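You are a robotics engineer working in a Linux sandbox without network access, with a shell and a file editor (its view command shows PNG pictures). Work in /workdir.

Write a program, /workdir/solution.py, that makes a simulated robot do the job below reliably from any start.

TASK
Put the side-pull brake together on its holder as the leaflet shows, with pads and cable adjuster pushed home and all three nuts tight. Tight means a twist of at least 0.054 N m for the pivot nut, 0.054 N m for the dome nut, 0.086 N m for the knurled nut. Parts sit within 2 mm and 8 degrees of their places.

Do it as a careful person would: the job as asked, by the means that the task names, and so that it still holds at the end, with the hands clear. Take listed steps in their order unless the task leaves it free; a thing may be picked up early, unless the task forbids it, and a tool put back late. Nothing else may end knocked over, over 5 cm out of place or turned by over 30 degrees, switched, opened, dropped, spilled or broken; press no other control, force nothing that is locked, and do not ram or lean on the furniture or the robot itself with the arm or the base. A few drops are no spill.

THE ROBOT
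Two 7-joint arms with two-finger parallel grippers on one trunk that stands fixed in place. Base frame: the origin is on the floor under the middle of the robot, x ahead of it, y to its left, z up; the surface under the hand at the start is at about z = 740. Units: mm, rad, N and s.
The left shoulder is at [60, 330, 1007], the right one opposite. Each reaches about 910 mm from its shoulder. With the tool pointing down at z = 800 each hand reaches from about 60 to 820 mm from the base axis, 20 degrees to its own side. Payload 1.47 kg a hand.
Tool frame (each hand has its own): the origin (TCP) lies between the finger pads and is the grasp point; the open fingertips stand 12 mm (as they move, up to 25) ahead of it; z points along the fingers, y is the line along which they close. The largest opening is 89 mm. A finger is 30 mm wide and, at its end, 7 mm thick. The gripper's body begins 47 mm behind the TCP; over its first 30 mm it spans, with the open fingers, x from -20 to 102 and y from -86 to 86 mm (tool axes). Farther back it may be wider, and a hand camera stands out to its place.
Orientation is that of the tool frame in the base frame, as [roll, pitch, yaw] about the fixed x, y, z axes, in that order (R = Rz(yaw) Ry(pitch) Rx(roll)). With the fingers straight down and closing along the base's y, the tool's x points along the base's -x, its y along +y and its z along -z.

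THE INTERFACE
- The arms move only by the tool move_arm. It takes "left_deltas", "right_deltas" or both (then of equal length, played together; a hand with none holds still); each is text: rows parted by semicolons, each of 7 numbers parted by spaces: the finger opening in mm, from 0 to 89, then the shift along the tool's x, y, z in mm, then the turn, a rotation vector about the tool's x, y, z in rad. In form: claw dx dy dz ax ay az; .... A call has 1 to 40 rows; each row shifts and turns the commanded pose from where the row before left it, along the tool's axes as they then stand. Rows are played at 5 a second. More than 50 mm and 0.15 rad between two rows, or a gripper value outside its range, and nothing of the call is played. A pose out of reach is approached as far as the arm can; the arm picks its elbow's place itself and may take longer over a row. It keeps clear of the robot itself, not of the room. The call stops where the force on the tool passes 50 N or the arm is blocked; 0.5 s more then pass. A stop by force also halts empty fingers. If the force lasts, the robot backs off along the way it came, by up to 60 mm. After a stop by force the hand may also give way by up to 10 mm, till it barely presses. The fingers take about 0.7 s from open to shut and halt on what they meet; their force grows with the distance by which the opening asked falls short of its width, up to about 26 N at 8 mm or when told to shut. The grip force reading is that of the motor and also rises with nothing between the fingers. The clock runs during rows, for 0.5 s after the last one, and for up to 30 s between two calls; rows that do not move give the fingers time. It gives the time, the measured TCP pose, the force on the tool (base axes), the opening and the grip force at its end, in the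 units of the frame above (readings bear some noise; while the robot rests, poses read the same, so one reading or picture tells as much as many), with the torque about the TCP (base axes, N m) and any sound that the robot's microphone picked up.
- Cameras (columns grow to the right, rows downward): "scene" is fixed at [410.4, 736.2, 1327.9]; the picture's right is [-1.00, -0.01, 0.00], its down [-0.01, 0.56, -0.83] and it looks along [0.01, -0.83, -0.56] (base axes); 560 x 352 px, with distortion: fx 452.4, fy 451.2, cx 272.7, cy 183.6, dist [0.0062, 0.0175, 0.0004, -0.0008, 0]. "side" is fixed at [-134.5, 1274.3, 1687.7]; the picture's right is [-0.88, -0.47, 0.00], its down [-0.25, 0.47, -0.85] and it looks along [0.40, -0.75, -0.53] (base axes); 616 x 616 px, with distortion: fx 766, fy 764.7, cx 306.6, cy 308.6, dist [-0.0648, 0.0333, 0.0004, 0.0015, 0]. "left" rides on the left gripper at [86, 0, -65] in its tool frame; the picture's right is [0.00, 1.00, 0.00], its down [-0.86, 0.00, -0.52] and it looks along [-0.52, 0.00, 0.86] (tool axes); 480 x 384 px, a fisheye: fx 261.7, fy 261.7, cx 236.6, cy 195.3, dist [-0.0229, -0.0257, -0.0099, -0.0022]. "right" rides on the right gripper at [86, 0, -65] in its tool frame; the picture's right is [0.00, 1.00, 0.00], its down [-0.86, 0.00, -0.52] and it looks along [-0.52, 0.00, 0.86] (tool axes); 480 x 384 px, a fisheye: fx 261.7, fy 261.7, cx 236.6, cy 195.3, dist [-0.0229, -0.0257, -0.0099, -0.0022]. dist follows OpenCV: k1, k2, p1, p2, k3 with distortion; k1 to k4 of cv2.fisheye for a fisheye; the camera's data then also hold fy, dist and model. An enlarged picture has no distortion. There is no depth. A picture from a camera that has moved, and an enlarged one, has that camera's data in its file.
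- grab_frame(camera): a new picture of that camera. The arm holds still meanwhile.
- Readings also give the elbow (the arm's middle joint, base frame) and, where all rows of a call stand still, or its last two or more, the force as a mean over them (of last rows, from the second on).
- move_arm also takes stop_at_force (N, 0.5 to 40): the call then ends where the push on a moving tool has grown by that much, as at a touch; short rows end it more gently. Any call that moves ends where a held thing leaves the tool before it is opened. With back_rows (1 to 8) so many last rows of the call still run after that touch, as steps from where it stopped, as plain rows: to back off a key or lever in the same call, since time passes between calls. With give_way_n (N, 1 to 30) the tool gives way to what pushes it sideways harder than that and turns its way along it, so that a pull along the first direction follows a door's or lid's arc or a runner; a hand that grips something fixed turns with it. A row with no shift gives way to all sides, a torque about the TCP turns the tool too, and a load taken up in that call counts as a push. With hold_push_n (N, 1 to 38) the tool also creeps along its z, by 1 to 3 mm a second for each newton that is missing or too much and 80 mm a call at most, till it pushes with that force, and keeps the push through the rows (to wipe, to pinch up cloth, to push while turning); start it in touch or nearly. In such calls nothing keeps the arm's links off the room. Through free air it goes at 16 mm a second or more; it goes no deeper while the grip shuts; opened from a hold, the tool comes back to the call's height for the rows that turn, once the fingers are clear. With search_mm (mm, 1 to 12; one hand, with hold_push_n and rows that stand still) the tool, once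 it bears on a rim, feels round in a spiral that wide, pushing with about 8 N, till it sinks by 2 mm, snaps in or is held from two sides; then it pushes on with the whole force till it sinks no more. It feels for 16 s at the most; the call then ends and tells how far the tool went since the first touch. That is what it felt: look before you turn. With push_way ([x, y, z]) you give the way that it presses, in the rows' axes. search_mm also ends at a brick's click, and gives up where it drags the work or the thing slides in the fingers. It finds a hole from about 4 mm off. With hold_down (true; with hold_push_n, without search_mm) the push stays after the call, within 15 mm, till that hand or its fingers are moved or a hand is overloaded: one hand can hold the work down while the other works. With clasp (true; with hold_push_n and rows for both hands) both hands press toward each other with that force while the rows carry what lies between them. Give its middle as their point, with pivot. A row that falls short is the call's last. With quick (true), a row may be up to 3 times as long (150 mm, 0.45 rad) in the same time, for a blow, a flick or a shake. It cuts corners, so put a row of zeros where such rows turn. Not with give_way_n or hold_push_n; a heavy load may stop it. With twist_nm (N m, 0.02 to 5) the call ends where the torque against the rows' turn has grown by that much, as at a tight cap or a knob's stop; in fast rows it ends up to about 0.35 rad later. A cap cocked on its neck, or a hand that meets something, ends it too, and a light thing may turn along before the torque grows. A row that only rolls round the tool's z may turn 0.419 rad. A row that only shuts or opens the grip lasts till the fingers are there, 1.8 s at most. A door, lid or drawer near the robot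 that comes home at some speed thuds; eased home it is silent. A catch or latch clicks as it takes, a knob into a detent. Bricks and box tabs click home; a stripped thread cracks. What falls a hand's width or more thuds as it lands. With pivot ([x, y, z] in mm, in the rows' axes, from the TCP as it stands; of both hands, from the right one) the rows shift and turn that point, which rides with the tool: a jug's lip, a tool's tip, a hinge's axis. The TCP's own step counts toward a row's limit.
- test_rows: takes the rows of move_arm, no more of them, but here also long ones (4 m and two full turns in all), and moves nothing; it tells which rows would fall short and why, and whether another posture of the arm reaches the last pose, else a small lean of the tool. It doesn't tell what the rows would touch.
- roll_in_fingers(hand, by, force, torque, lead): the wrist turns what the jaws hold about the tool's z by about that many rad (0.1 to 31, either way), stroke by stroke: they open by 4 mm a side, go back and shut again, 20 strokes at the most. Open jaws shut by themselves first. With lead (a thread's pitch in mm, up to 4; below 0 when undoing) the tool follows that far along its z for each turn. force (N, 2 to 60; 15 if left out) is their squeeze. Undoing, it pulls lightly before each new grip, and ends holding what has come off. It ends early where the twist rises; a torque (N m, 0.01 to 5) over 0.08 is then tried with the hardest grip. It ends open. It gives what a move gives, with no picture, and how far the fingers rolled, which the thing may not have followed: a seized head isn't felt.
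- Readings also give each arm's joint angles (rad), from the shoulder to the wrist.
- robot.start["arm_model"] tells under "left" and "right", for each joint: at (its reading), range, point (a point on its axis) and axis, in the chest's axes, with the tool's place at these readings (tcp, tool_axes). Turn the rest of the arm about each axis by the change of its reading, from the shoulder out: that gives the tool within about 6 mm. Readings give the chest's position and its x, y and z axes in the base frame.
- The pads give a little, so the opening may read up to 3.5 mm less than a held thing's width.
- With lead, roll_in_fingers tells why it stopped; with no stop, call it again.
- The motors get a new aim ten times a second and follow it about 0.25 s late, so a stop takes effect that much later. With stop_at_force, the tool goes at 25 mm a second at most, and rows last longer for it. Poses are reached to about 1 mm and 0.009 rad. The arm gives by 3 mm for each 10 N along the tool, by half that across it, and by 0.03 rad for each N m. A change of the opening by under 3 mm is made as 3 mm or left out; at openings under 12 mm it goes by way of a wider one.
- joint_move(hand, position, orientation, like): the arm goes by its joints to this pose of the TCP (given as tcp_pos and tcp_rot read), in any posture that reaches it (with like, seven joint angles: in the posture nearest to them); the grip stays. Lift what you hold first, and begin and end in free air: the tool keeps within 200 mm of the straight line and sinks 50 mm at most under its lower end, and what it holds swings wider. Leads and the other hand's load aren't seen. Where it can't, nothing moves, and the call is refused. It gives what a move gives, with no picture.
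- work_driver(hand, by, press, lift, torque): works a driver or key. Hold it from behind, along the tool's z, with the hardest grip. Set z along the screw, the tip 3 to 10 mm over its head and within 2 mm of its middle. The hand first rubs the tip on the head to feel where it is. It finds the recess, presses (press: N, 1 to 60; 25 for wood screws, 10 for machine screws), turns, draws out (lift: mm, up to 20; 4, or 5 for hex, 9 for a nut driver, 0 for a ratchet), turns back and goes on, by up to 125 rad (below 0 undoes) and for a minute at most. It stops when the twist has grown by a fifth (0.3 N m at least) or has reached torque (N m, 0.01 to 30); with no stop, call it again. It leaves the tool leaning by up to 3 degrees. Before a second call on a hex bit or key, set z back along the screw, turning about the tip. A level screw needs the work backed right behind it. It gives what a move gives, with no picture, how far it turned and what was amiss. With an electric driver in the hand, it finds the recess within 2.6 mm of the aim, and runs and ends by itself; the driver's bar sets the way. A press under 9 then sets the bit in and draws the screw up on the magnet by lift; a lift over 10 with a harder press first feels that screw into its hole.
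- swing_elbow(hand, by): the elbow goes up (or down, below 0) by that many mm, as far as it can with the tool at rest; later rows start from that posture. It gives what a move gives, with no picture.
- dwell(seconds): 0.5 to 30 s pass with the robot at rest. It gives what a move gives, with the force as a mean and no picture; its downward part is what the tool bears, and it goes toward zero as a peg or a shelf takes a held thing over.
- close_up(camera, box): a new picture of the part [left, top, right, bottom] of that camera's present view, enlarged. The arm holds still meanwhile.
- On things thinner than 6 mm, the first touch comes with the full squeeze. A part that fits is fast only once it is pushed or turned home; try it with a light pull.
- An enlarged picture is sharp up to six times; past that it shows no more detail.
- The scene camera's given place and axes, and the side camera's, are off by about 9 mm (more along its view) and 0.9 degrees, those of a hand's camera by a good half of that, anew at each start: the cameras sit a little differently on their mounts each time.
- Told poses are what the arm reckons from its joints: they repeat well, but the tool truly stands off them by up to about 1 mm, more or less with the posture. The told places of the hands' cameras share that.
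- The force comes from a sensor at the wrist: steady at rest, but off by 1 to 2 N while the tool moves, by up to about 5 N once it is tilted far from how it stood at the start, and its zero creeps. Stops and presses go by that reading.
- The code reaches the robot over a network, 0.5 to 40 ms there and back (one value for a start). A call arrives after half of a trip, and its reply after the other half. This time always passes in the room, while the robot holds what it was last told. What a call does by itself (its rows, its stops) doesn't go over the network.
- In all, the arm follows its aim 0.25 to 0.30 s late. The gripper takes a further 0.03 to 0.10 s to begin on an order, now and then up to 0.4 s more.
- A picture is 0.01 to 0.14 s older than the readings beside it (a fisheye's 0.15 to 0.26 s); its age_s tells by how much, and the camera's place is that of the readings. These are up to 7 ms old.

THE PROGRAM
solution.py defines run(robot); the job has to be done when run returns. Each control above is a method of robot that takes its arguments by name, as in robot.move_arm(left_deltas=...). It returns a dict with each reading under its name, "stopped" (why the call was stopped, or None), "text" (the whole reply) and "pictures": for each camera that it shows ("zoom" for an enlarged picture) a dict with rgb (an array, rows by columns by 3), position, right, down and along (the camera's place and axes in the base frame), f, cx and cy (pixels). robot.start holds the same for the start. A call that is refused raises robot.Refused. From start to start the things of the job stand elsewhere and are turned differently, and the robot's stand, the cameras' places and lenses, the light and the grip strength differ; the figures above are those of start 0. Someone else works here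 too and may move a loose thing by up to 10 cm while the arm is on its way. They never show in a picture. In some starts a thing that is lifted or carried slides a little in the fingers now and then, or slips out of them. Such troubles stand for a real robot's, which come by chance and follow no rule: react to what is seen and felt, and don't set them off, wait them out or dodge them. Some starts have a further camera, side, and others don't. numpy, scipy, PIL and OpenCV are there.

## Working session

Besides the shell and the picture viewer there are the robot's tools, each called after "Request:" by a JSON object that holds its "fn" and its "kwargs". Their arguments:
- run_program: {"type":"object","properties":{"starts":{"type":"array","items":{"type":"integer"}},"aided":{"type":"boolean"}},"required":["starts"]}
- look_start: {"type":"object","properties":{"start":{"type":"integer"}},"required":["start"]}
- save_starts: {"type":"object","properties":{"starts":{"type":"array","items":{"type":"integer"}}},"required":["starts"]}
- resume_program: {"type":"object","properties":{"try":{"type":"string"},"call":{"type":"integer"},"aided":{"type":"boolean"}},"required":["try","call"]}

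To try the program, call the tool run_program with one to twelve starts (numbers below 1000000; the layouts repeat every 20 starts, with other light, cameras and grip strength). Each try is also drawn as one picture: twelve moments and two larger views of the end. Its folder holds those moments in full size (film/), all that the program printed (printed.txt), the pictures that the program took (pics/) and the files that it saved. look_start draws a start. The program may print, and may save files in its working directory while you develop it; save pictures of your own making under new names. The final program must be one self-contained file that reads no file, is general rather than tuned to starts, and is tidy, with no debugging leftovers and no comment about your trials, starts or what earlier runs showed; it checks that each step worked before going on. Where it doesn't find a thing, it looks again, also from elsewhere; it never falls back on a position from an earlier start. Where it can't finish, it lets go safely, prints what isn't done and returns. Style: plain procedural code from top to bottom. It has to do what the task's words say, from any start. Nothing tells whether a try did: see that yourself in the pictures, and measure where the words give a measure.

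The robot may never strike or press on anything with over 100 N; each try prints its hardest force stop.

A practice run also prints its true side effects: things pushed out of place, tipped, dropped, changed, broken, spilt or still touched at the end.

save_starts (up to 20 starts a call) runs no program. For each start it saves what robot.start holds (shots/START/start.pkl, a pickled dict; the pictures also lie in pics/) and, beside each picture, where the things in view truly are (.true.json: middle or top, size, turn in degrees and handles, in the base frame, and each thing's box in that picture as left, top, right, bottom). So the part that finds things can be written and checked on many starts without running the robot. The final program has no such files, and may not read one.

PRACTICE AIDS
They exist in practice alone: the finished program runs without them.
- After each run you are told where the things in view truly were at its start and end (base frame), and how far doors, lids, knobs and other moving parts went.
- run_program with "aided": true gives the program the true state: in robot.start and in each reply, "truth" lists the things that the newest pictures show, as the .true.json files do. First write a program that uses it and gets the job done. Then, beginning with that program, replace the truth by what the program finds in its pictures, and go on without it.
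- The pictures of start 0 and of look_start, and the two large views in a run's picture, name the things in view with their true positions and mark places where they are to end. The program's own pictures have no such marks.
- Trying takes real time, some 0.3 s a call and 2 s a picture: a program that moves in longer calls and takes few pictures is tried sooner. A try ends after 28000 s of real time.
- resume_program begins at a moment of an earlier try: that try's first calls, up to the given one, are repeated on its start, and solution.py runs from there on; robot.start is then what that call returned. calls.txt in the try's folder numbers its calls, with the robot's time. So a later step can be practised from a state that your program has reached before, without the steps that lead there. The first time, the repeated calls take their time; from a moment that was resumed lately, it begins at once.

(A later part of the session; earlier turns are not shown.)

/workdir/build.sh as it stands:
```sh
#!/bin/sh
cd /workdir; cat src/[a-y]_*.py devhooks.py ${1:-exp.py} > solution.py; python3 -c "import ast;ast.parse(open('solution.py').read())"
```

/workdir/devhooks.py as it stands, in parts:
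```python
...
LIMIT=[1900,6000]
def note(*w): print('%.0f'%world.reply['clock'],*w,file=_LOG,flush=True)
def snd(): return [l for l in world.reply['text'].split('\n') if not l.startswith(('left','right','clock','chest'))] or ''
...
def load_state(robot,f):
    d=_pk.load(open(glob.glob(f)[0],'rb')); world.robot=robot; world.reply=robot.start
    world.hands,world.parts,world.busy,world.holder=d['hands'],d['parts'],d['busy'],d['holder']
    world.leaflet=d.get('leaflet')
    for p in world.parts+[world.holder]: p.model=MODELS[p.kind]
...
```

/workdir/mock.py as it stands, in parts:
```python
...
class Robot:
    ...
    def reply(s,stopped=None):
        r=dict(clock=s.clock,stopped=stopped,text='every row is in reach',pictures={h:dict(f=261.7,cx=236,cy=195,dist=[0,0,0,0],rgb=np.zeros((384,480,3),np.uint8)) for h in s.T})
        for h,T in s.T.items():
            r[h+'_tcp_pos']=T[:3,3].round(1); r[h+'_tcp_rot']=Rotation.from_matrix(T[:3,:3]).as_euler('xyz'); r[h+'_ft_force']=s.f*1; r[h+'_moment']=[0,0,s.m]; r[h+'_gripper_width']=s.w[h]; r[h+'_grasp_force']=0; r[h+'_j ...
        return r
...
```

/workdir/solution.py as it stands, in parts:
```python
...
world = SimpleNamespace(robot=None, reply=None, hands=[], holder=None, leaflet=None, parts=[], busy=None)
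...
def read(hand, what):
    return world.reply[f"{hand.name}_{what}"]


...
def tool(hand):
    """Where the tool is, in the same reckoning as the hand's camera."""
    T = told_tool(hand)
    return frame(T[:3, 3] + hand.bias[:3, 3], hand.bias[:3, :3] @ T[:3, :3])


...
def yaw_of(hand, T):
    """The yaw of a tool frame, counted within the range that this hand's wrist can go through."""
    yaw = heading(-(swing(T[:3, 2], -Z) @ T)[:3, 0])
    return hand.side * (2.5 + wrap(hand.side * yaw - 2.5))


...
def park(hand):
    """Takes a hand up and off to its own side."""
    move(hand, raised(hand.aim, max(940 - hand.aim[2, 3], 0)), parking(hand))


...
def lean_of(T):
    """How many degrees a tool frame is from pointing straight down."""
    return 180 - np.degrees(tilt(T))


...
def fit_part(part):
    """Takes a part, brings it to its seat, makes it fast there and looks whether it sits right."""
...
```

```bash
cd /workdir && cat src/g_plan.py
```

```text
# ---------------------------------------------------------------- choosing grips

MAP_CORNER, MAP_SIZE = np.array([-340, -440]), (880, 640)

# Where a part may be gripped: the point between the pads, the heading of the fingers' flat side (degrees), the
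# part's width there, how far the fingertips reach past the point, and a cost.
GRIPS = {
    "spacer": [((0, 0, 4), a, 18, 2.5, 0) for a in range(0, 180, 15)],
    "knurled": [((0, 0, 4), a, 16, 1.8, 0) for a in range(0, 180, 15)],
    "nut": [((0, 0, 2.5), a, 10, 1.6, 0) for a in (0, 60, 120)],
    "dome": [((0, 0, 2.5), a, 10, 1.6, 0) for a in (0, 60, 120)],
    "spring": [((1.4, 0, 3), 90, 18.8, 3, 0)],
    "red": [((0, 0, 3), 76, 17.9, 3.8, 0), ((0.8, 29, 3), 93, 13.1, 3.8, 2),
            ((-7.6, -15.5, 3), 64, 17.3, 3.8, 1), ((-13.5, -23.3, 3), 44, 16.9, 3.8, 1.5),
            ((-18.5, -26.7, 3), 33, 17.5, 3.8, 2.5)],
    "silver": [((-13.8, 23.2, 3), 137, 17, 3.8, 0), ((-18.5, 26.7, 3), 147, 17.5, 3.8, 1),
               ((25.5, 33, 3), 70, 13.6, 3.8, 1)],
    "pad": [((0, 0, 38), 90, 13, 4, 0)],
    "adjuster": [((17.2, 0, 0), 0, 13, 2.5, 0)],
}
for kind, across in (("brass", 16.6), ("nylon", 16.8), ("steel", 14.8)):
    GRIPS[kind] = [((0, 0, 1), a, across, depth, cost) for a in range(0, 180, 15) for depth, cost in ((3.3, 0), (1, 3))]

# Where a part may be gripped from any slant, to be moved or turned over: the point, the heading and the width.
HANDLES = {kind: [GRIPS[kind][0][:3]] for kind in ROUND + ("spring",)}
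HANDLES["nut"] = HANDLES["dome"] = [((0, 0, 2.5), a, 11.6 if a % 60 else 10) for a in range(0, 180, 30)]
HANDLES["pad"] = [((0, 0, 32), 90, 13), ((2, 0, 32), 0, 11.5)]
HANDLES["adjuster"] = [((6.5, 0, 0), 0, 13)]
HANDLES["red"] = [((0, 0, 3), 76, 17.9), ((SHOE_X, -21.8, 14), 0, 8.5), ((SHOE_X, -21.8, -9), 0, 8.5),
                  ((SHOE_X, -26.1, 3), 0, 17)]
HANDLES["silver"] = [((30, 56.5, 2.8), 90, 12), ((SHOE_X, 21.8, -9), 0, 8.5), ((SHOE_X, 26.1, 3), 0, 17)]
RESTS = {"red": swing((-0.28, -0.03, 0.96), Z), "silver": swing((-0.33, 0.22, 0.92), Z)}


def relief(without):
    """Height maps of the site without one part: widened a little, and widened by a comfortable margin."""
    cells = np.mgrid[:MAP_SIZE[0], :MAP_SIZE[1]][::-1].transpose(1, 2, 0) + MAP_CORNER
    heights = floor_at(cells).astype(np.float32)
    shape = placed(world.holder.pose, HOLDER["shape"][1:]) + RACK["shape"]
    for part in world.parts:
        if part is not without and part.pose is not None:
            shape = shape + placed(part.pose, part.model["shape"])
    bands = [loft[k:k + 2].reshape(-1, 3) for loft in shape for k in range(len(loft) - 1)]
    tops = np.full(MAP_SIZE, -99, np.float32)
    for band in sorted(bands, key=lambda b: b[:, 2].max()):
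        cv2.fillConvexPoly(tops, cv2.convexHull(np.round(band[:, :2] - MAP_CORNER).astype(np.int32)), band[:, 2].max())
    heights = np.maximum(heights, tops)
    return [np.maximum(cv2.dilate(heights, cv2.getStructuringElement(cv2.MORPH_ELLIPSE, (n, n))),
                       leaflet_at(cells, margin)) for n, margin in ((3, 2), (9, 12))]


def overlap(heights, points):
    """How far points would have to rise to be clear of a height map."""
    cell = np.clip(np.round(points[:, 1::-1] - MAP_CORNER[::-1]).astype(int), 0, np.array(MAP_SIZE) - 1)
    return float((heights[cell[:, 0], cell[:, 1]] - points[:, 2]).max())


def crowding(maps, points):
    """The cost of how near the hand comes to other things."""
    tight, roomy = overlap(maps[0], points), overlap(maps[1], points)
    return 30 * max(tight - 0.3, 0) + 1.5 * max(tight + 1, 0) + 0.6 * min(max(roomy - max(tight, 0), 0), 8)


def lean_of(T):
    """How many degrees a tool frame is from pointing straight down."""
    return 180 - np.degrees(tilt(T))


def awkwardness(hand, T):
    """The cost of a tool frame's lean and of its yaw."""
    lean, yaw = lean_of(T), hand.side * yaw_of(hand, T)
    return (lean / 25) ** 2 + 100 * max(lean - 66, 0) + 3 * max(0.2 - yaw, 0) + 2 * max(yaw - 3.3, 0)


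def flipped(kind, T):
    middle = MODELS[kind]["middle"]
    return T @ shift(*middle) @ turn(X, np.pi) @ shift(*-middle)


def righted(kind, T):
    """The most upright of the poses that look the same as T."""
    if kind == "adjuster":
        up = T[2, :3]
        return T @ turn(X, np.arctan2(-up[1], up[2]))
    if T[2, 2] < 0 and kind not in ARMS + ("dome",):
        T = flipped(kind, T)
    if kind in ROUND and tilt(T) > 0.02:
        T = T @ turn(Z, heading(T[2, :2]))
    return T


def twins(kind, T):
    """Poses that look the same as T and give other slanted grips."""
    if kind in ROUND and tilt(T) < 0.1:
        return [T @ turn(Z, a) for a in np.arange(4) * np.pi / 4]
    return [T, flipped(kind, T)] if tilt(T) > 0.6 and kind not in ARMS + ("dome", "adjuster") else [T]


def grip_frame(point, yaw, gap, depth, pitch=0.0, aside=0.0):
    return (shift(*point) @ turn(Z, np.radians(yaw)) @ turn(Y, np.radians(pitch)) @ DOWN
            @ shift(aside, 0, depth - tip(gap)))


def fitting_grips(kind):
    """Grips (tool frame in the part's frame, width, cost) with which a part can be fitted."""
    variants = [(0, 0, 0)]
    if kind in ARMS:
        variants += [(pitch, 0, 3) for pitch in (-7, 7)]
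    elif kind in WASHERS + ("spacer", "pad"):
        variants += [(0, aside, 1.5 + abs(aside) / 6) for aside in (-11, -6, 6, 11)]
    grips = [(grip_frame(point, yaw + half, gap, depth, pitch, aside), gap, cost + extra)
             for point, yaw, gap, depth, cost in GRIPS[kind] for half in (0, 180) for pitch, aside, extra in variants]
    # A hole that lies far beyond the fingers, and to one side, is hidden from the camera.
    return [(G, gap, cost + 4 * (inv(G)[0, 3] < -20 and abs(inv(G)[1, 3]) > 9)) for G, gap, cost in grips]


def handling_grips(kind):
    """Grips with which a part can be moved, and in which only the pads touch it."""
    grips, depths = [], (4, 6) if kind in ARMS else (1, 3) if kind in WASHERS else (2, 4)
    for point, yaw, gap in HANDLES[kind]:
        middles, halves = hand_boxes(gap + 1.5)
        for half, pitch, depth, aside in product((0, 180), range(-165, 181, 15), depths, (-12.5, -8, 0, 8, 12.5)):
            G = grip_frame(point, yaw + half, gap, depth, pitch, aside)
            if not (np.abs(apply(inv(G), MODELS[kind]["points"])[:, None] - middles) < halves).all(2).any():
                grips.append((G, gap, abs(aside) / 12 + 2 * (depth == depths[0])))
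    return grips


def takeable(hand, pose, grips, maps):
    """The grips that reach a part at this pose, each with its cost and its opening, cheapest first."""
    found = []
    for G, gap, cost in grips:
        T = pose @ G
        cost += awkwardness(hand, T)
        if cost < 40 and abs(T[2, 1]) < 0.6:
            extra, opening = min((extra + crowding(maps, apply(T, hand_points(opening))), opening)
                                 for opening, extra in ((round(gap + 8), 0), (round(gap + 4), 2.5)))
            found.append((cost + extra, G, gap, opening))
    return sorted((f for f in found if f[0] < 40), key=lambda f: f[0])


def seat_turns(part):
    """The poses on its seat that are all right for a part."""
    if part.kind in ROUND + NUTS:
        return [seat_of(part) @ turn(Z, a) for a in np.arange(24) * np.pi / 12]
    return [seat_of(part)]


def fitting_plans(hand, part, maps):
    """Ways for a hand to take a part and fit it."""
    plans, best_yaw = [], 3.1 if part.kind in NUTS and hand.side > 0 else 1.6
    for cost, G, gap, opening in takeable(hand, part.pose, fitting_grips(part.kind), maps)[:60]:
        points = apply(G, hand_points(gap + 6))
        options = []
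        for S in seat_turns(part):
            lift = max(overlap(maps[0], apply(S, points)) + 0.5, 0) if part.kind in WASHERS else 0
            S = raised(S, min(lift, 3.5))
            yaw = hand.side * yaw_of(hand, S @ G)
            options.append((crowding(maps, apply(S, points)) + awkwardness(hand, S @ G) + abs(yaw - best_yaw), S))
        extra, S = min(options, key=lambda o: o[0])
        plans.append(SimpleNamespace(hand=hand, cost=cost + extra, pose=part.pose, grip=G, gap=gap, opening=opening,
                                     goal=S, fits=True))
    return plans


def free_spot(maps, near, radius):
    """The nearest place on the bare board with room around it."""
    bare = (np.abs(maps[0]) < 0.01).astype(np.uint8)
    room = cv2.distanceTransform(bare, cv2.DIST_L2, 3)
    cells = np.argwhere(room >= min(radius, room.max()))[:, ::-1] + MAP_CORNER
    return np.r_[cells[np.linalg.norm(cells - near[:2], axis=1).argmin()], 0]


def grounded(part, pose):
    """The same turn of a part, with its middle over the origin and its lowest point at height 0."""
    return shift(*-np.r_[centre(part.model, pose)[:2], apply(pose, part.model["points"])[:, 2].min()]) @ pose


def moving_plans(hand, part, maps, grips, stands, drop):
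    """Ways for a hand to take a part and let it go on a free spot, or at most drop mm over it.

    stands(pose, grip) lists how the part may be turned then, each with a cost.
    """
    ways, plans = [], []
    for pose in twins(part.kind, part.pose):
        for cost, G, gap, opening in takeable(hand, pose, grips, maps):
            for U, extra in stands(pose, G):
                U = grounded(part, U)
                lift = max(1 - apply(U @ G, hand_points(gap + 8))[:, 2].min(), 0)
                extra += lift / 2 + 50 * max(lift - drop, 0)
                ways.append(SimpleNamespace(hand=hand, cost=cost + extra, pose=pose, grip=G, gap=gap, opening=opening,
                                            goal=raised(U, lift), fits=False))
    spot = free_spot(maps, centre(part.model, part.pose), part.model["radius"] + 22)
    for way in sorted(ways, key=lambda w: w.cost + (lean_of(w.goal @ w.grip) / 25) ** 2)[:40]:
        for angle in np.arange(12) * np.pi / 6:
            goal = shift(*spot) @ turn(Z, angle) @ way.goal
            T = goal @ way.grip
            outward = T[:2, 2] @ unit((1, -0.5 * hand.side))
            cost = way.cost + awkwardness(hand, T) + crowding(maps, apply(T, hand_points(way.gap + 8))) - 2 * outward
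            plans.append(SimpleNamespace(**dict(vars(way), cost=cost, goal=goal)))
    return plans


def turning_plans(hand, part, maps):
    """Ways to set a part down upright, or so nearly that it tips the right way."""
    leans, drop = {"pad": ((0,), 0.5), "dome": ((0, 15, 30), 6)}.get(part.kind, ((0, 20, 40), 14))
    rest = RESTS.get(part.kind, np.eye(4))

    def stands(_, G):
        toward_upright = rotvec(swing((rest @ G)[:3, 2], -Z)) / max(lean_of(rest @ G), 1)
        return [(turn(toward_upright, lean) @ rest, lean / 12) for lean in leans
                if 0 <= lean_of(rest @ G) - lean < 66]

    grips = [grip for grip in handling_grips(part.kind) if lean_of(rest @ grip[0]) < 66 + leans[-1]]
    return moving_plans(hand, part, maps, grips, stands, drop)


def shifting_plans(hand, part, maps):
    """Ways to set a part down as it lies where there is more room, its top or its shoe toward the robot."""
    plans = moving_plans(hand, part, maps, handling_grips(part.kind), lambda pose, _: [(pose, 0)], 4)
    for plan in plans:
        plan.cost += 4 + 4 * (-plan.goal[0, 0] if part.kind in ARMS else plan.goal[0, 2])
    return plans


def alike(hand, T, others):
    """How many of the pairs (hand, tool frame) are close to this one."""
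    return sum(h is hand and np.linalg.norm(rotvec(inv(F) @ T)) < 0.3 and np.linalg.norm((F - T)[:3, 3]) < 30
               for h, F in others)


def choose(part, planner, limit):
    """The cheapest plan that is in a hand's reach, or None; grips that have been tried count against a plan."""
    maps = relief(part)
    plans = []
    for hand in world.hands:
        across = max(-hand.side * apply(hand.site, centre(part.model, part.pose))[1], 0)
        for plan in planner(hand, part, maps):
            if plan.cost < limit:
                plan.cost += (across / 40 + 0.5 * (hand is not world.busy)
                              + 3 * alike(hand, hand.site @ plan.pose @ plan.grip, part.tried))
                plans.append(plan)
    failed = []
    for plan in sorted(plans, key=lambda p: p.cost):
        hand = plan.hand
        start, end = hand.site @ plan.pose @ plan.grip, hand.site @ plan.goal @ plan.grip
        if alike(hand, start, failed) or alike(hand, end, failed):
            continue
        take_turn(hand)
        there = route(hand, hand.aim, start @ shift(z=-HOVER)) + [start]
        if not reachable(hand, there):
            failed.append((hand, start))
        elif not reachable(hand, there + route(hand, start, end)):
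            failed.append((hand, end))
        else:
            part.tried.append((hand, start))
            note("PLAN", planner.__name__, part.name, hand.name, round(plan.cost, 1), plan.opening, plan.grip[:3, 3].round(1), "yaws", round(yaw_of(hand, start), 2), round(yaw_of(hand, end), 2), "leans", np.degrees(np.arccos(-np.clip([start[2, 2], end[2, 2]], -1, 1))).round(), "z", plan.goal[2, 3].round(1), "unreachable", len(failed))
            return plan
    note("no plan", planner.__name__, len(plans), len(failed))
    return None
```

```bash
cd /workdir && grep -E "PLAN|TROUBLE|DONE|unwound|calibrated" runs/036_start208/log.txt | cut -c1-170 | head -50; echo; sed -n 80,130p runs/036_start209/log.txt | grep -E "PLAN|TROUBLE|DONE|unwound|calibrated" | cut -c1-170; grep -E "calibrated|unwound" runs/036_start209/log.txt | cut -c1-200; echo; sed -n 183,205p runs/036_start207/log.txt | cut -c1-170
```

```text
12 calibrated right 4 [-1.3 -0.9  7.5 -2.8  1.1  3.1  3.5 -0.6 -5.8 -0.3  0.2 -0.2 -0. ] 0.63 [ 435.81 -120.33  750.95]
40 calibrated left 4 [ 7.3 -2.7 -3.5  9.7  1.1  5.7 -8.4  8.5  0.2 -3.7  0.5 -0.2 -0. ] 0.73 [ 433.3  -119.21  748.97]
138 PLAN fitting_plans pivot spacer left 0.5 26 [ 0.   0.  26.1] yaws 0.28 1.57 leans [0. 0.] z 18.0 unreachable 0
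156 TROUBLE the arm fell short
193 PLAN fitting_plans pivot spacer right 2.4 26 [ 0.   0.  26.1] yaws -1.29 -1.57 leans [0. 0.] z 18.0 unreachable 1
227 DONE pivot spacer
227 PLAN fitting_plans return spring right 0.5 27 [ 1.4  0.  24.6] yaws -1.57 -1.57 leans [0. 0.] z 26.0 unreachable 0
261 DONE return spring
261 PLAN fitting_plans first brass washer right 2.0 25 [ 0.   0.  22.3] yaws -1.31 -1.57 leans [0. 0.] z 32.4 unreachable 0
299 DONE first brass washer
299 PLAN fitting_plans red arm right 5.3 25 [-13.5 -23.3  23.8] yaws -3.96 -2.36 leans [28.  0.] z 34.0 unreachable 0
337 DONE red arm
343 PLAN fitting_plans nylon washer left 1.3 25 [ 0.   0.  22.3] yaws 2.62 1.57 leans [0. 0.] z 42.7 unreachable 0
360 TROUBLE the arm fell short
394 PLAN fitting_plans nylon washer right 2.5 25 [ 0.   0.  22.3] yaws -1.22 -1.57 leans [0. 0.] z 42.7 unreachable 1
425 DONE nylon washer
425 PLAN fitting_plans silver arm right 2.1 25 [-13.8  23.2  23.8] yaws -1.3 -0.76 leans [23.  0.] z 42.0 unreachable 0
458 DONE silver arm
464 PLAN fitting_plans second brass washer left 1.3 25 [ 0.   0.  22.3] yaws 0.26 1.57 leans [0. 0.] z 50.7 unreachable 0
481 TROUBLE the arm fell short
507 PLAN fitting_plans second brass washer left 0.8 25 [ 0.   0.  22.3] yaws 2.58 1.57 leans [0. 0.] z 50.7 unreachable 0
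528 TROUBLE the arm fell short
554 PLAN fitting_plans second brass washer left 0.8 25 [ 0.   0.  22.3] yaws 0.68 1.57 leans [0. 0.] z 50.7 unreachable 0
575 TROUBLE the arm fell short
600 PLAN fitting_plans second brass washer left 1.0 25 [ 0.   0.  22.3] yaws 0.94 1.57 leans [13.  0.] z 50.7 unreachable 0
622 TROUBLE the arm fell short
647 PLAN fitting_plans second brass washer left 0.8 25 [ 0.   0.  22.3] yaws 3.2 1.57 leans [0. 0.] z 50.7 unreachable 0
689 DONE second brass washer
689 PLAN fitting_plans pivot nut left 0.4 18 [ 0.   0.  25.4] yaws 1.04 3.13 leans [0. 0.] z 50.0 unreachable 0
808 DONE pivot nut
808 PLAN fitting_plans dome nut left 0.0 18 [ 0.   0.  25.4] yaws 3.14 3.14 leans [0. 0.] z 55.0 unreachable 0
914 DONE dome nut
920 PLAN fitting_plans red arm's pad right 2.0 21 [ 0.   0.  58.6] yaws -0.32 -3.13 leans [0. 0.] z 20.0 unreachable 0
971 DONE red arm's pad
971 PLAN fitting_plans silver arm's pad right 2.2 21 [ 0.   0.  58.6] yaws -0.89 0.01 leans [0. 0.] z 20.0 unreachable 0
1021 DONE silver arm's pad
1024 PLAN fitting_plans cable adjuster left 6.9 21 [17.2  0.  22.1] yaws 3.14 3.15 leans [0. 0.] z 44.8 unreachable 0
1076 DONE cable adjuster
1076 PLAN fitting_plans cable washer left 2.0 23 [ 0.   0.  22.3] yaws 3.14 2.9 leans [0. 0.] z 42.5 unreachable 0
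1123 DONE cable washer
1128 PLAN fitting_plans knurled nut right 2.7 24 [ 0.   0.  26.8] yaws -1.26 -1.56 leans [0. 0.] z 42.0 unreachable 0
1324 TROUBLE the knurled nut is not on its seat
1326 PLAN fitting_plans knurled nut right 2.9 24 [ 0.   0.  26.8] yaws -0.5 -1.57 leans [0. 0.] z 42.0 unreachable 0
1345 DONE knurled nut

303 DONE first brass washer
305 TROUBLE the arm fell short
310 PLAN fitting_plans red arm right 1.7 26 [ 0.   0.  23.8] yaws -1.81 -1.8 leans [0. 0.] z 34.0 unreachable 0
342 DONE red arm
349 PLAN fitting_plans nylon washer left 1.3 25 [ 0.   0.  22.3] yaws 3.14 1.57 leans [0. 0.] z 42.7 unreachable 0
382 DONE nylon washer
383 TROUBLE the arm fell short
383 TROUBLE while getting clear the holder was not found
383 TROUBLE while getting clear the holder was not found
383 TROUBLE while getting clear the holder was not found
384 TROUBLE the arm fell short
384 TROUBLE while getting clear the holder was not found
384 TROUBLE while getting clear the holder was not found
384 TROUBLE while getting clear the holder was not found
385 TROUBLE the arm fell short
392 PLAN fitting_plans silver arm right 3.0 25 [-13.8  23.2  23.8] yaws -3.49 -0.76 leans [22.  0.] z 42.0 unreachable 0
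13 calibrated right 4 [ 0.6  1.5 -0.8 -3.  -0.2  3.3  1.2  0.5  3.1 -2.8  0.   0.   0. ] 0.69 [534.75 -70.84 748.76]
40 calibrated left 4 [ 2.5 -1.8  1.9  7.7 -3.7  4.6 -4.1  1.1 -3.7 -6.6 -0.3 -0.2  0. ] 0.69 [535.42 -70.27 749.25]

668 seat dome nut 0.66 [0.33 0.11 0.61] [ 0.  -0.  -0.4] 69
668 DONE dome nut
668 REAL 2310 cpu 54
668 no plan fitting_plans 0 0
668 PLAN turning_plans red arm's pad left 9.9 21 [ -0.  -25.8  32.5] yaws 2.75 2.62 leans [30. 60.] z 0.0 unreachable 0
674 hover red arm's pad 0.73 [-0.8  0.4  0. ] 70
681 reached False [ 0.12  0.49 -0.24] [-0.1  1.4 -0.7]
682 closed 12.9 13 25.0 [-0.4  1.3 -0.6]
695 put down True [ 0.3  0.3 -0.2] [-1.2  1.7  1.4]
699 TROUBLE the arm fell short
700 TROUBLE while getting clear the arm fell short
701 TROUBLE while getting clear the arm fell short
701 TROUBLE while getting clear the arm fell short
701 REAL 2374 cpu 55
710 examined left [-135.   25.    5.] [] 71
715 examined left [-135.   25.    5.] [('pad', 0.9)] 72
715   found red arm's pad [452.3   3.2 770.3] 0
715 PLAN fitting_plans red arm's pad left 1.5 21 [ 0.   0.  58.6] yaws 2.58 3.14 leans [0. 0.] z 20.0 unreachable 0
720 hover red arm's pad 0.85 [-0.8  0.4  0. ] 73
726 reached False [0.31 0.02 0.15] [-0.7  1.6 -0.2]
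728 closed 12.2 13 24.2 [-0.6  1.5  0.1]
733 held red arm's pad [-0.51 -0.19 -0.  ] [0.3 0.5 0.2] 0.76 74
733 holder [ 0.57 -0.1   0.02] 0.61 at [0.6 0.1] -0.2 arms [(0.2, array([ 0.3, -0.2])), (-0.7, array([ 0.1, -0. ]))]
```

```bash
cd /workdir && cat src/f_find.py; cat mock.py
```

```text
# ---------------------------------------------------------------- finding parts

def ramp(value, none, full):
    return np.clip((value - none) / (full - none), 0, 1)


def likeness(hand, view, colour):
    """How much each pixel looks like a colour, judged against the board's colour."""
    if colour not in view:
        light, red, yellow = np.moveaxis(chroma(view["rgb"]) - hand.board, 2, 0)
        warm = red + yellow
        not_blue = ramp(warm, -0.85, -0.68)
        if colour == "red":
            share = ramp(red - 0.5 * yellow, 0.25, 0.5)
        elif colour == "brass":
            share = ramp(yellow - 0.5 * np.abs(red), 0.04, 0.22)
        elif colour == "grey":
            share = ramp(warm, -0.12, -0.32) * not_blue * ramp(red, 0.1, 0) * ramp(light, -0.45, -0.05)
        else:
            share = np.minimum(ramp(warm, -0.05, -0.22) * not_blue * ramp(light, -0.1, -0.35),
                               ramp(-light / 0.35 - warm / 0.2, 2.1, 4.0))
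        view[colour] = share.astype(np.float32)
    return view[colour]


def site_in(hand, view):
    return inv(view["cam"]) @ hand.site


def paint(canvas, view, shape, T, scale=1.0, corner=(0, 0)):
    """Fills the silhouette of a shape whose frame in the camera's frame is T."""
    for loft in shape:
        seen = apply(T, loft)
        if seen[..., 2].min() > 10:
            uv = np.round((project(view, seen) - corner) * scale * 8).astype(np.int32)
            for k in range(len(uv) - 1):
                cv2.fillConvexPoly(canvas, cv2.convexHull(uv[k:k + 2].reshape(-1, 2)), 1, cv2.LINE_8, 3)
    return canvas


def covers(hand, view, part, near, radius):
    """The things that may hide a part: the fingers, the holder and the parts within radius of a place."""
    C = site_in(hand, view)
    return own_fingers(hand, view) + [
        (p.model, C @ p.pose) for p in [world.holder] + world.parts if p is not part and p.pose is not None
        and np.linalg.norm(centre(p.model, p.pose) - near) < p.model["radius"] + radius]


def centre(model, T):
    return apply(T, model["middle"])


def unexplained(hand, view, colour, known):
    """The likeness of a colour, without the known things."""
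    mask = np.zeros(view["rgb"].shape[:2], np.uint8)
    for model, T in known:
        shape = model["shape"][1:] if model is HOLDER else model["shape"]
        paint(mask, view, shape, T)
    return likeness(hand, view, colour) * (1 - cv2.dilate(mask, np.ones((5, 5))))


def contrast_mask(inside, border):
    """Weights that give the mean within a silhouette less the mean just around it."""
    around = cv2.dilate(inside, cv2.getStructuringElement(cv2.MORPH_ELLIPSE, (2 * border + 1,) * 2)) - inside
    return (inside / max(inside.sum(), 1) - around / max(around.sum(), 1)).astype(np.float32)


def refine(hand, part, pose, views, spread, reaches=(8, 5, 3, 3), colour=None):
    """Fits a part's pose on the site to views; spread is along and about the site's axes."""
    middle = centre(part.model, pose)
    known = [covers(hand, view, part, middle, part.model["radius"] + 40) + [(SLAB, site_in(hand, view))]
             for view in views]

    def moved(q):
        return shift(*middle) @ nudge(q) @ shift(*-middle) @ pose

    def sights(q):
        return [(v, part.model, shift(*error) @ site_in(hand, v) @ moved(q), k)
                for v, k, error in zip(views, known, [(0, 0), *q[6:].reshape(-1, 2)])]

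    # Each further view is from another posture of the arm, with a small error of its own.
    spread = np.r_[spread, [0.6, 0.6] * (len(views) - 1)]
    q, quality = fit(sights, 0 * spread, spread, reaches, 7 if colour else 4, colour)
    return moved(q), quality


def colour_match(hand, part, pose, views):
    """How well a part's silhouette stands out in its colour, from about 0 to 1."""
    scores = []
    for view in views:
        T = site_in(hand, view) @ pose
        inside = paint(np.zeros(view["rgb"].shape[:2], np.uint8), view, part.model["painted"], T)
        weights = contrast_mask(inside, int(2 * view["f"] / np.linalg.norm(T[:3, 3])) + 1)
        known = covers(hand, view, part, centre(part.model, pose), part.model["radius"] + 40)
        scores.append((weights * unexplained(hand, view, COLOURS[part.kind], known)).sum())
    return float(np.mean(scores))


def judge(hand, part, pose, views, spread, reaches=(12, 8, 5, 3, 3)):
    """A fitted pose and a score of how well both the edges and the colour agree with it."""
    pose, quality = refine(hand, part, pose, views, spread, reaches)
    return pose, np.cbrt(quality ** 2 * max(colour_match(hand, part, pose, views), 0))


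def rough_poses(hand, part, views, guess, upset):
    """The best places near guess for each way in which a part may lie, best first."""
    model = part.model
    pitch, reach = model["radius"] / 20, 14 + model["radius"] / 3
    top = 50 if floor_at(guess) > 0 else 17
    steps = np.arange(-reach, reach, max(pitch, 1.0))
    grid = np.stack(np.meshgrid(guess[0] + steps, guess[1] + steps, np.arange(-10, top, max(pitch, 1.5))), -1)
    grid = grid.reshape(-1, 3)
    foot = np.r_[guess[:2], floor_at(guess)]
    afloat = 0 if part.kind in ARMS else 0.1 * ramp(np.abs(grid[:, 2] - floor_at(grid)), 1.5, 5)
    poses = []
    for T in resting_turns(part.kind, upset):
        low = apply(T, model["points"])[:, 2].min()
        poses.append(shift(*foot - np.r_[centre(model, T)[:2], low]) @ T)
    maps = []
    for view in views:
        C = site_in(hand, view)
        scale = np.linalg.norm(apply(C, foot)) / view["f"] / pitch
        offsets = np.round((project(view, apply(C, grid)) - project(view, apply(C, foot))) * scale).astype(int)
        first = offsets.min(0)
        corner = project(view, apply(C, foot + Z * min(model["radius"], 16))) - 36 / scale
        share = unexplained(hand, view, COLOURS[part.kind], covers(hand, view, part, foot, model["radius"] + 70))
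        share = cv2.GaussianBlur(share, (0, 0), 0.4 / scale)
        crop = cv2.warpAffine(share, np.c_[np.eye(2) * scale, -corner * scale - first],
                              [int(n) for n in offsets.max(0) - first + 72])
        maps.append((view, C, scale, corner, crop, offsets - first))
    found = []
    for T in poses:
        total = -afloat * len(views)
        for view, C, scale, corner, crop, offsets in maps:
            inside = paint(np.zeros((72, 72), np.uint8), view, model["painted"], C @ T, scale, corner)
            total = total + cv2.matchTemplate(crop, contrast_mask(inside, 3), cv2.TM_CCORR)[offsets[:, 1], offsets[:, 0]]
        found.append((total.max() / len(views), shift(*grid[total.argmax()] - foot) @ T))
    return sorted(found, key=lambda f: -f[0])


def clearance(part, pose):
    """How far a part is over the floor or the peg that it would rest on."""
    points = apply(pose, part.model["points"])
    gaps = [(points[:, 2] - floor_at(points)).min()]
    if any(np.linalg.norm(centre(part.model, pose)[:2] - peg) < 14 for peg in PEGS.values()):
        gaps += [points[:, 2].min() - PEG_TOP, points[:, 2].min() - PEG_TOP - 4]
    return min(gaps, key=abs)


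def recognise(hand, part, views, guess, upset=False):
    """The likeliest pose of a part near guess, and a score that is over about 0.45 where it is the part."""
    best, tried = (0.0, None), []
    for rough, pose in rough_poses(hand, part, views, guess, upset):
        face = 0 if part.kind in ARMS else tuple(pose[2, :3].round(1))
        if rough < 0.15 or tried.count(face) >= {"spring": 24, "red": 8, "silver": 8}.get(part.kind, 3):
            continue
        tried.append(face)
        if part.kind in ARMS:
            pose, _ = refine(hand, part, pose, views, (4, 4, 4, 0.2, 0.2, 0.2), (26, 18, 12, 8), COLOURS[part.kind])
        pose, score = judge(hand, part, pose, views, (3, 3, 3, 0.12, 0.12, 0.15), (14, 10, 7, 5, 3, 3))
        if part.kind not in ARMS:
            score *= 1 - 0.2 * ramp(abs(clearance(part, pose)), 2, 6)
        best = max(best, (score, pose), key=lambda b: b[0])
    return best


def settled(hand, part, pose, views):
    """The pose of a small part, made to rest exactly on what is under it and fitted again."""
    pose = righted(part.kind, pose)
    if part.kind in ARMS:
        return pose
    middle = centre(part.model, pose)
    upright = tilt(pose) < (0.06 if part.kind == "pad" else 0.14)
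    rest = shift(*middle) @ swing(pose[:3, 2], Z) @ shift(*-middle) @ pose if upright else pose
    gap, lean = clearance(part, rest), 1e-5 if upright else 0.05
    if abs(gap) > 3.5:
        return pose
    return refine(hand, part, raised(rest, -gap), views, (2, 2, 1e-3, lean, lean, 0.05))[0]


def blobs(hand, view, colour, radius):
    """Places (strength, point) where something of a colour and about this radius lies that isn't known yet."""
    known = covers(hand, view, None, np.zeros(3), 1000)
    if world.leaflet is not None:
        known.append((LEAFLET, site_in(hand, view) @ world.leaflet))
    per_mm = view["f"] / (view["cam"][2, 3] - hand.site[2, 3])

    def disc(mm):
        return cv2.getStructuringElement(cv2.MORPH_ELLIPSE, (int(mm * per_mm) | 1,) * 2)

    share = cv2.morphologyEx(unexplained(hand, view, colour, known), cv2.MORPH_OPEN, disc(2.5))
    share = share - cv2.morphologyEx(likeness(hand, view, colour), cv2.MORPH_OPEN, disc(28))
    size = min(0.45 * radius, 17)
    share = cv2.GaussianBlur(np.maximum(share, 0), (0, 0), size * per_mm) * max(size / 8, 1)
    peaks = np.argwhere((share >= cv2.dilate(share, disc(3 * size))) & (share > 0.12))
    points = apply(inv(hand.site), on_level(view, peaks[:, ::-1], hand.site[2, 3] + 5))
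    return [(share[v, u] * (0.4 if leaflet_at(p, 4) > -BOARD_THICK else 1), p) for (v, u), p in zip(peaks, points)
            if BOARD[0] - 68 < p[0] < BOARD[1] + 140 and 8 < min(u, v) and max(u, v) < len(share) - 8]


def nearest_hand(place):
    y = apply(world.hands[0].site, place)[1]
    return max(world.hands, key=lambda hand: hand.side * y + 100 * (hand is world.busy))


def examine(wanted, place, upset):
    """Looks closely at a place from several sides and takes note of the wanted part that lies there, if one does."""
    hand, views, results = nearest_hand(place), [], [(0.0, None, None, None)]
    half = max(part.model["radius"] for part in wanted) + 30
    kinds = {part.kind: part for part in reversed(wanted)}
    for yaws in ((0, 0.5, 3.1), (1.9, 1.5, 2.4, 1.1), (3.4, 3.0, 2.6, 0.9)):
        if view := go_look(hand, place, half, 220, yaws, 0.1):
            results += [(*recognise(hand, part, [other, view], place, rare), part, [other, view]) for other in views
                        for part in kinds.values() for rare in {False, upset and part.kind in ARMS}]
            views.append(view)
            note("examined", hand.name, place.round(), [(r[2].kind, round(r[0], 2)) for r in results[1:]], view["n"])
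        score, pose, part, pair = max(results, key=lambda r: r[0])
        if len(views) > 1 and not 0.26 < score < 0.58:
            break
    if score < 0.45:
        return
    rivals = {p.kind: p for p in world.parts if not p.fitted and COLOURS[p.kind] == COLOURS[part.kind]
              and p.kind not in (*kinds, *ARMS) and part.kind not in ARMS}
    if all(recognise(hand, rival, pair, place)[0] < score + 0.08 for rival in rivals.values()):
        part.pose = settled(hand, part, pose, pair)
        note("  found", part.name, apply(hand.site, centre(part.model, part.pose)).round(1), round(np.degrees(tilt(part.pose))))


def survey(hand, places=None, yaws=(0, 0.8, 1.6, 2.4, 3.1)):
    """Wide views of some places, or of the hand's half of the table."""
    places = places or [(x, hand.side * y, 0) for x, y in ((75, 90), (75, 280), (-125, 280), (-125, 90))]
    return [(hand, view) for view in (go_look(hand, place, 135, 340, yaws, 0.3) for place in places) if view]


def find_leaflet(views):
    """Notes where the leaflet stands, from the edges of its bright face."""
    def sights(q):
        T = shift(q[0], q[1], -BOARD_THICK) @ turn(Z, q[2])
        return [(view, LEAFLET, site_in(hand, view) @ T, own_fingers(hand, view)) for hand, view in views]

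    for hand, view in views:
        view["bright"] = ramp(chroma(view["rgb"])[..., 0] - hand.board[0], -0.6, 0.1).astype(np.float32)
    rough = [fit(sights, (x, y, 0), (20, 20, 0.1), (60, 40, 25, 12), 16, "bright")
             for x in (145, 175) for y in range(-120, 121, 40)]
    q = max(rough, key=lambda t: t[1])[0]
    q, quality = fit(sights, q, (5, 5, 0.02), (12, 8, 5, 3), 8)
    note("leaflet", q.round(2), round(quality, 2), [round(r[1], 2) for r in rough])
    if quality > 0.5:
        world.leaflet = shift(q[0], q[1], -BOARD_THICK) @ turn(Z, q[2])


def search(views, wanted, thorough=False):
    """Looks closely at whatever in the wide views might be one of the wanted parts."""
    for colour in ("brass", "black", "grey", "red"):
        seen = []
        while len(seen) < 5 and (missing := [p for p in wanted if p.pose is None and COLOURS[p.kind] == colour]):
            radii = {60 if p.kind in ARMS else min(p.model["radius"], 12) for p in missing}
            found = [(strength, point) for hand, view in views for radius in radii
                     for strength, point in blobs(hand, view, colour, radius)
                     if (thorough or strength > 0.25) and all(np.linalg.norm(point - p) > 14 for p in seen)]
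            if not found:
                break
            note("blobs", colour, [(round(s, 2), p[:2].round()) for s, p in sorted(found, key=lambda b: -b[0])[:4]])
            seen.append(max(found, key=lambda blob: blob[0])[1])
            examine(missing, seen[-1], thorough)


def seat_of(part):
    return part.carrier.pose @ part.seat


def off_seat(part, point):
    """How far a point is from the line along which a part goes onto its seat, and how far back along it."""
    offset = apply(inv(part.carrier.pose), point) - part.seat[:3, 3]
    return np.linalg.norm(np.cross(offset, part.back)), offset @ part.back


def on_its_way(part, pose):
    """Whether a part at this pose is already on its pin or in its slot."""
    aside, out = off_seat(part, pose[:3, 3])
    return aside < 2.5 and -3 < out < part.travel


def sight_fitted(hand, part, view, outs):
    """A score and the pose of a part on its pin or in its slot, tried at these distances from its seat."""
    tries = []
    for out in outs:
        for angle in (0, 0.35, 0.7) if part.kind in ("nut", "dome") else (0,):
            pose = part.carrier.pose @ shift(*part.back * out) @ part.seat @ turn(Z, angle)
            spread = np.r_[0.7 + 0.8 * part.back, 0.02, 0.08 if part.kind == "adjuster" else 0.02,
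                           0.15 if part.kind in NUTS else 0.03]
            pose, quality = refine(hand, part, pose, [view], spread, (12, 8, 5, 3, 3))
            inside = paint(np.zeros(view["rgb"].shape[:2], np.uint8), view, part.model["painted"], site_in(hand, view) @ pose)
            colour = (likeness(hand, view, COLOURS[part.kind]) * inside).sum() / max(inside.sum(), 1)
            tries.append((np.sqrt(quality * colour), pose))
    score, pose = max(tries, key=lambda t: t[0])
    note("seat", part.name, round(score, 2), (inv(seat_of(part)) @ pose)[:3, 3].round(2), np.degrees(rotvec(inv(seat_of(part)) @ pose)).round(1), view["n"])
    return score, pose


def look_at_seat(hand, part):
    """Looks for a part on or over its seat from up to two sides; None if it isn't there."""
    score, pose = 0, None
    for yaws in ((1.6, 1.1, 2.1), (0, 3.1, 0.5)):
        if score < 0.66 and (view := go_look(hand, centre(part.model, seat_of(part)), part.model["radius"] + 25, 170, yaws, 0.2)):
            score, pose = max((score, pose), sight_fitted(hand, part, view, np.arange(0, part.travel, 2.5)), key=lambda t: t[0])
    return pose if score > (0.52 if part.kind in ARMS + ("pad",) else 0.42) else None


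def locate(part):
    """Finds a part again: on its seat or close to where it last was, else anywhere on the table."""
    hands = world.hands
    if part.last is not None:
        hand = nearest_hand(part.last)
        hands = sorted(hands, key=lambda h: h is not hand)
        place = np.r_[part.last[:2], floor_at(part.last) + 5]
        if np.linalg.norm((part.last - centre(part.model, seat_of(part)))[:2]) < 30:
            part.pose = look_at_seat(hand, part)
        else:
            examine([part], place, True)
        if part.pose is None:
            search(survey(hand, [place]), [part], part.kind in ARMS)
    for yaws, thorough in (((0, 0.8, 1.6, 2.4, 3.1), part.kind in ARMS), ((2.4, 1.6, 3.1, 0.8), True)):
        for hand in hands:
            if part.pose is None:
                search(survey(hand, None, yaws), [part], thorough)
    if part.pose is None:
        raise Trouble(f"the {part.name} was not found")
"""Crude offline mock: exercises control flow only (vision is stubbed)."""
import sys,random
exec(open('dev.py').read())
seed=int(sys.argv[1]); PF=float(sys.argv[2]); random.seed(seed)
def snd(): return ''
LIMIT=[0,0]
if len(sys.argv)>3: import os as _os; exec(open(sys.argv[3]).read())
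def note(*w): print('%.0f'%world.reply['clock'],*w)
SITE=shift(535,30,749)
class Robot:
    class Refused(Exception): pass
    def __init__(s):
        s.T={'left':stance((377,267,1100),0),'right':stance((446,-121,995),0)}; s.w={'left':88.,'right':88.}; s.clock=0; s.turned=0; s.m=0; s.f=np.zeros(3)
        s.j7={'left':random.choice([-2,2]),'right':-2}
        s.start=s.reply()
    def joint_move(s,hand,position,orientation,like):
        s.T[hand]=frame(position,Rotation.from_euler('xyz',orientation).as_matrix()); s.j7[hand]=-2; return s.reply()
    def reply(s,stopped=None):
        r=dict(clock=s.clock,stopped=stopped,text='every row is in reach',pictures={h:dict(f=261.7,cx=236,cy=195,dist=[0,0,0,0],rgb=np.zeros((384,480,3),np.uint8)) for h in s.T})
        for h,T in s.T.items():
            r[h+'_tcp_pos']=T[:3,3].round(1); r[h+'_tcp_rot']=Rotation.from_matrix(T[:3,:3]).as_euler('xyz'); r[h+'_ft_force']=s.f*1; r[h+'_moment']=[0,0,s.m]; r[h+'_gripper_width']=s.w[h]; r[h+'_grasp_force']=0; r[h+'_joint angles']=[0,0,0,0,0,0,s.j7[h]]
        return r
    def test_rows(s,**k):
        t=list(k.values())[0].split(';'); assert len(t)<=40
        return dict(text='every row is in reach' if random.random()>PF*2 else 'no')
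    def move_arm(s,**k):
        h='left' if 'left_deltas' in k else 'right'; rows=[np.array(r.split(),float) for r in k[h+'_deltas'].split(';')]; assert len(rows)<=40
        for r in rows:
            assert 0<=r[0]<=89 and np.linalg.norm(r[1:4])<=50,r
            assert np.linalg.norm(r[4:])<=0.15 or (np.abs(r[4:6]).max()<0.02 and abs(r[6])<=0.419),r
            s.T[h]=s.T[h]@nudge(r[1:]); s.clock+=0.2
            if r[0]>0: s.w[h]=r[0]; s.m=0
            elif s.w[h]>GAP[0]+1: s.w[h]=GAP[0] if random.random()>PF else 0
            if s.m: s.m+=0.02
            if 'twist_nm' in k:
                s.turned+=abs(r[6])
                if s.turned>25: s.turned=0; s.m=0.06; return s.reply('the torque grew')
        if 'search_mm' in k: assert len(k['push_way'])==3
        s.clock+=0.5
        if 'stop_at_force' in k and random.random()<PF: return s.reply('as much as was asked')
        if random.random()<PF/10: return s.reply('force')
        return s.reply()
    def close_up(s,camera,box):
        C=s.T[camera]@LENS; assert box[0]>=0 and box[2]<=480 and box[1]>=0 and box[3]<=384,box
        return dict(pictures=dict(zoom=dict(rgb=np.full((120,120,3),100,np.uint8),f=150.,cx=60,cy=60,position=C[:3,3],right=C[:3,0],down=C[:3,1],along=C[:3,2])))
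GAP=[10]
_choose=choose
def choose(p,pl,lim):
    plan=_choose(p,pl,lim)
    if plan: GAP[0]=plan.gap
    return plan
_picture=picture
def picture(h,w):
    v=_picture(h,w); v['n']=0; return v
def fit(sights,start,spread,*a,**k):
    sights(np.array(start,float)); return np.array(start,float),(0.8 if random.random()>PF else 0.1)
def spot_holder(v,top): return np.array([521.,36.]),0.
def find_site(hand): move(hand,stance((400,0,1020),0)); return SITE,look(hand,SITE[:3,3],100)
def colour_match(*a): return 0.8
def likeness(h,v,c): return np.ones(v['rgb'].shape[:2],np.float32)
WHERE={'spacer':shift(108,145,0)@turn(Y,np.pi/2),'red':shift(0,-140,14),'silver':shift(-100,-200,22),'knurled':shift(-105,-20,0),'pad':shift(-210,165,-3.5)@turn(X,np.pi/2)}
def truth_of(part):
    if part.last is not None and -180<part.last[0]<100 and abs(part.last[1])<240: return shift(*part.last[:2],{'red':14,'silver':22}.get(part.kind,0))
    return WHERE.get(part.kind,part.home)
def blobs(hand,view,colour,radius): return [(0.8,centre(p.model,truth_of(p))) for p in world.parts if p.pose is None and COLOURS[p.kind]==colour]
def recognise(hand,part,views,guess,upset=False):
    T=truth_of(part); return ((0.8 if np.linalg.norm((centre(part.model,T)-guess)[:2])<20 and random.random()>PF else 0.1),T)
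_fl=find_leaflet
def find_leaflet(v): _fl(v); world.leaflet=shift(160,0,-9)
R=Robot(); run(R); print('clock',R.clock)
```

```bash
cd /workdir && ls runs/036_start208/state_00* runs/036_start209/state_0[2-5]* runs/036_start203/state_00*; grep -n -E " (137|138)\.[0-9] s" runs/036_start208/calls.txt | head -5;  grep -n -E " (302|303|381|382)\.[0-9] s" runs/036_start209/calls.txt; grep -E " 1(0[5-9]|1[0-9]|2[0-2])\.[0-9] s" runs/036_start203/calls.txt | tr '\n' ';'; sed -n 1,20p runs/036_start203/log.txt | cut -c1-200; sed -n 28,36p runs/036_start203/log.txt | cut -c1-200
```

```text
runs/036_start203/state_00_149.2.pkl
runs/036_start208/state_00_132.3.pkl
runs/036_start208/state_00_173.7.pkl
runs/036_start209/state_02_264.4.pkl
runs/036_start209/state_03_303.4.pkl
runs/036_start209/state_03_305.7.pkl
runs/036_start209/state_04_341.9.pkl
runs/036_start209/state_05_381.6.pkl
runs/036_start209/state_05_382.6.pkl
runs/036_start209/state_05_384.0.pkl
runs/036_start209/state_05_387.6.pkl
99:99 138.5 s move_arm
100:100 138.6 s test_rows
101:101 138.6 s test_rows
213:213 302.1 s move_arm
214:214 303.4 s move_arm
215:215 303.4 s close_up
267:267 381.6 s move_arm
268:268 381.6 s close_up
269:269 382.6 s move_arm
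270:270 382.6 s test_rows
271:271 382.6 s test_rows
272:272 382.6 s test_rows
273:273 382.6 s test_rows
274:274 382.6 s test_rows
275:275 382.6 s test_rows
276:276 382.7 s test_rows
277:277 382.7 s test_rows
278:278 382.7 s test_rows
279:279 382.7 s test_rows
280:280 382.7 s test_rows
281:281 382.7 s test_rows
282:282 382.7 s test_rows
283:283 382.8 s test_rows
284:284 382.8 s test_rows
285:285 382.8 s test_rows
286:286 382.8 s test_rows
287:287 382.8 s test_rows
288:288 382.8 s test_rows
289:289 382.8 s test_rows
290:290 382.8 s test_rows
291:291 382.8 s test_rows
292:292 382.8 s test_rows
293:293 382.9 s test_rows
294:294 382.9 s test_rows
295:295 382.9 s test_rows
296:296 382.9 s test_rows
297:297 382.9 s test_rows
298:298 382.9 s test_rows
299:299 382.9 s test_rows
300:300 382.9 s test_rows
84 106.8 s move_arm;85 106.8 s close_up;86 115.5 s move_arm;87 117.4 s move_arm;88 119.4 s move_arm;89 121.2 s move_arm;14 calibrated right 4 [ 1.2  4.9 -6.5  0.4  5.7 -0.6 -0.2  3.8  8.8  4.5  0.   0.  -0. ] 0.69 [584.78 -70.26 749.85]
42 calibrated left 4 [  2.6   2.7  14.    0.6  -1.7  13.    6.7   1.5 -10.7 -13.8  -0.    0.1  -0. ] 0.61 [585.61 -70.52 749.26]
56 leaflet [166.56  66.04   0.02] 0.82 [0.37, 0.45, 0.46, 0.49, 0.7, 0.7, 0.63, 0.38, 0.47, 0.46, 0.51, 0.69, 0.69, 0.62]
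56 blobs brass [(0.95, array([-135.,  -26.])), (0.93, array([-134.,  -26.]))]
64 examined right [-135.  -26.    5.] [] 26
69 examined right [-135.  -26.    5.] [('knurled', 0.77)] 27
69   found knurled nut [451.  -95.9 753.9] 0
69 blobs black [(0.93, array([-203.,  194.])), (0.89, array([-106.,   66.])), (0.89, array([113., 120.])), (0.86, array([-203.,  194.]))]
78 examined left [-203.  194.    5.] [] 28
81 examined left [-203.  194.    5.] [('pad', 0.74), ('spacer', 0.32)] 29
81   found red arm's pad [383.1 124.4 761.3] 0
81 blobs black [(0.89, array([-106.,   66.])), (0.89, array([113., 120.])), (0.86, array([112., 126.])), (0.82, array([-105.,   54.]))]
90 examined left [-106.   66.    5.] [] 30
94 examined left [-106.   66.    5.] [('pad', 0.86), ('spacer', 0.4)] 31
94   found silver arm's pad [473.6 -12.1 770.3] 0
94 blobs black [(0.89, array([113., 120.])), (0.86, array([112., 126.])), (0.61, array([-173., -139.])), (0.51, array([-68.,   5.]))]
103 examined left [113. 120.   5.] [] 32
107 examined left [113. 120.   5.] [('spacer', 0.68)] 33
107   found pivot spacer [702.6  50.7 744.3] 0
107 blobs grey [(0.87, array([-130., -159.])), (0.86, array([-124., -160.])), (0.31, array([-30.,   5.])), (0.3, array([  13., -220.]))]
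121 blobs grey [(0.87, array([-130., -159.])), (0.86, array([-124., -160.])), (0.31, array([-30.,   5.])), (0.3, array([  13., -220.]))]
130 examined right [-130. -159.    5.] [] 34
135 examined right [-130. -159.    5.] [('silver', 0.69)] 35
135   found silver arm [ 446.4 -213.8  756.5] 23
135 blobs red [(0.82, array([  61., -191.])), (0.75, array([  66., -189.]))]
144 examined right [  61. -191.    5.] [] 36
149 examined right [  61. -191.    5.] [('red', 0.71)] 37
149   found red arm [ 624.3 -242.6  766.1] 1
149 REAL 275 cpu 36
```

```bash
cd /workdir && grep -E " 13[12]\.[0-9] s" runs/036_start208/calls.txt; cat >> devhooks.py <<'EOF'
_play=play
def play(hand,frames,openings=None,**o):
    a0=hand.aim; j0=read(hand,'joint angles'); e0=read(hand,'elbow') if hand.name+'_elbow' in world.reply else None
    r=_play(hand,frames,openings,**o)
    if r=='the arm fell short':
        note('SHORT',hand.name,'from',a0[:3,3].round(),round(yaw_of(hand,a0),2),'to',frames[-1][:3,3].round(),round(yaw_of(hand,frames[-1]),2),'at',tool(hand)[:3,3].round(),round(yaw_of(hand,tool(hand)),2),'lean',round(lean_of(tool(hand))),len(frames),'j0',j0,e0,'j',read(hand,'joint angles'),read(hand,'elbow'),snd())
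    return r
EOF
cat > exp.py <<'EOF'
LIMIT[:]=[2200,8000]
def run(robot):
    c=robot.start['clock']
    try:
        if c<120:
            load_state(robot,'/workdir/runs/036_start203/state_00*')
            for h in world.hands: h.aim=tool(h)
            world.busy=world.hands[1]
            note([ (h.name,h.aim[:3,3].round(),read(h,'joint angles')) for h in world.hands])
            for k in range(6):
                try: park(world.busy); break
                except Trouble as t: note('T',t)
        elif c<200:
            load_state(robot,'/workdir/runs/036_start208/state_00_132*')
            fit_part(world.parts[0])
        else:
            load_state(robot,'/workdir/runs/036_start209/state_05_381*')
            for k in range(6):
                try: park(world.busy); break
                except Trouble as t: note('T',t)
    except Trouble as t: note('T',t)
    note(world.reply['text'])
EOF
./build.sh exp.py; python3 -c "import ast;ast.parse(open('solution.py').read())"
```

```text
97 132.3 s move_arm
98 132.3 s close_up
```

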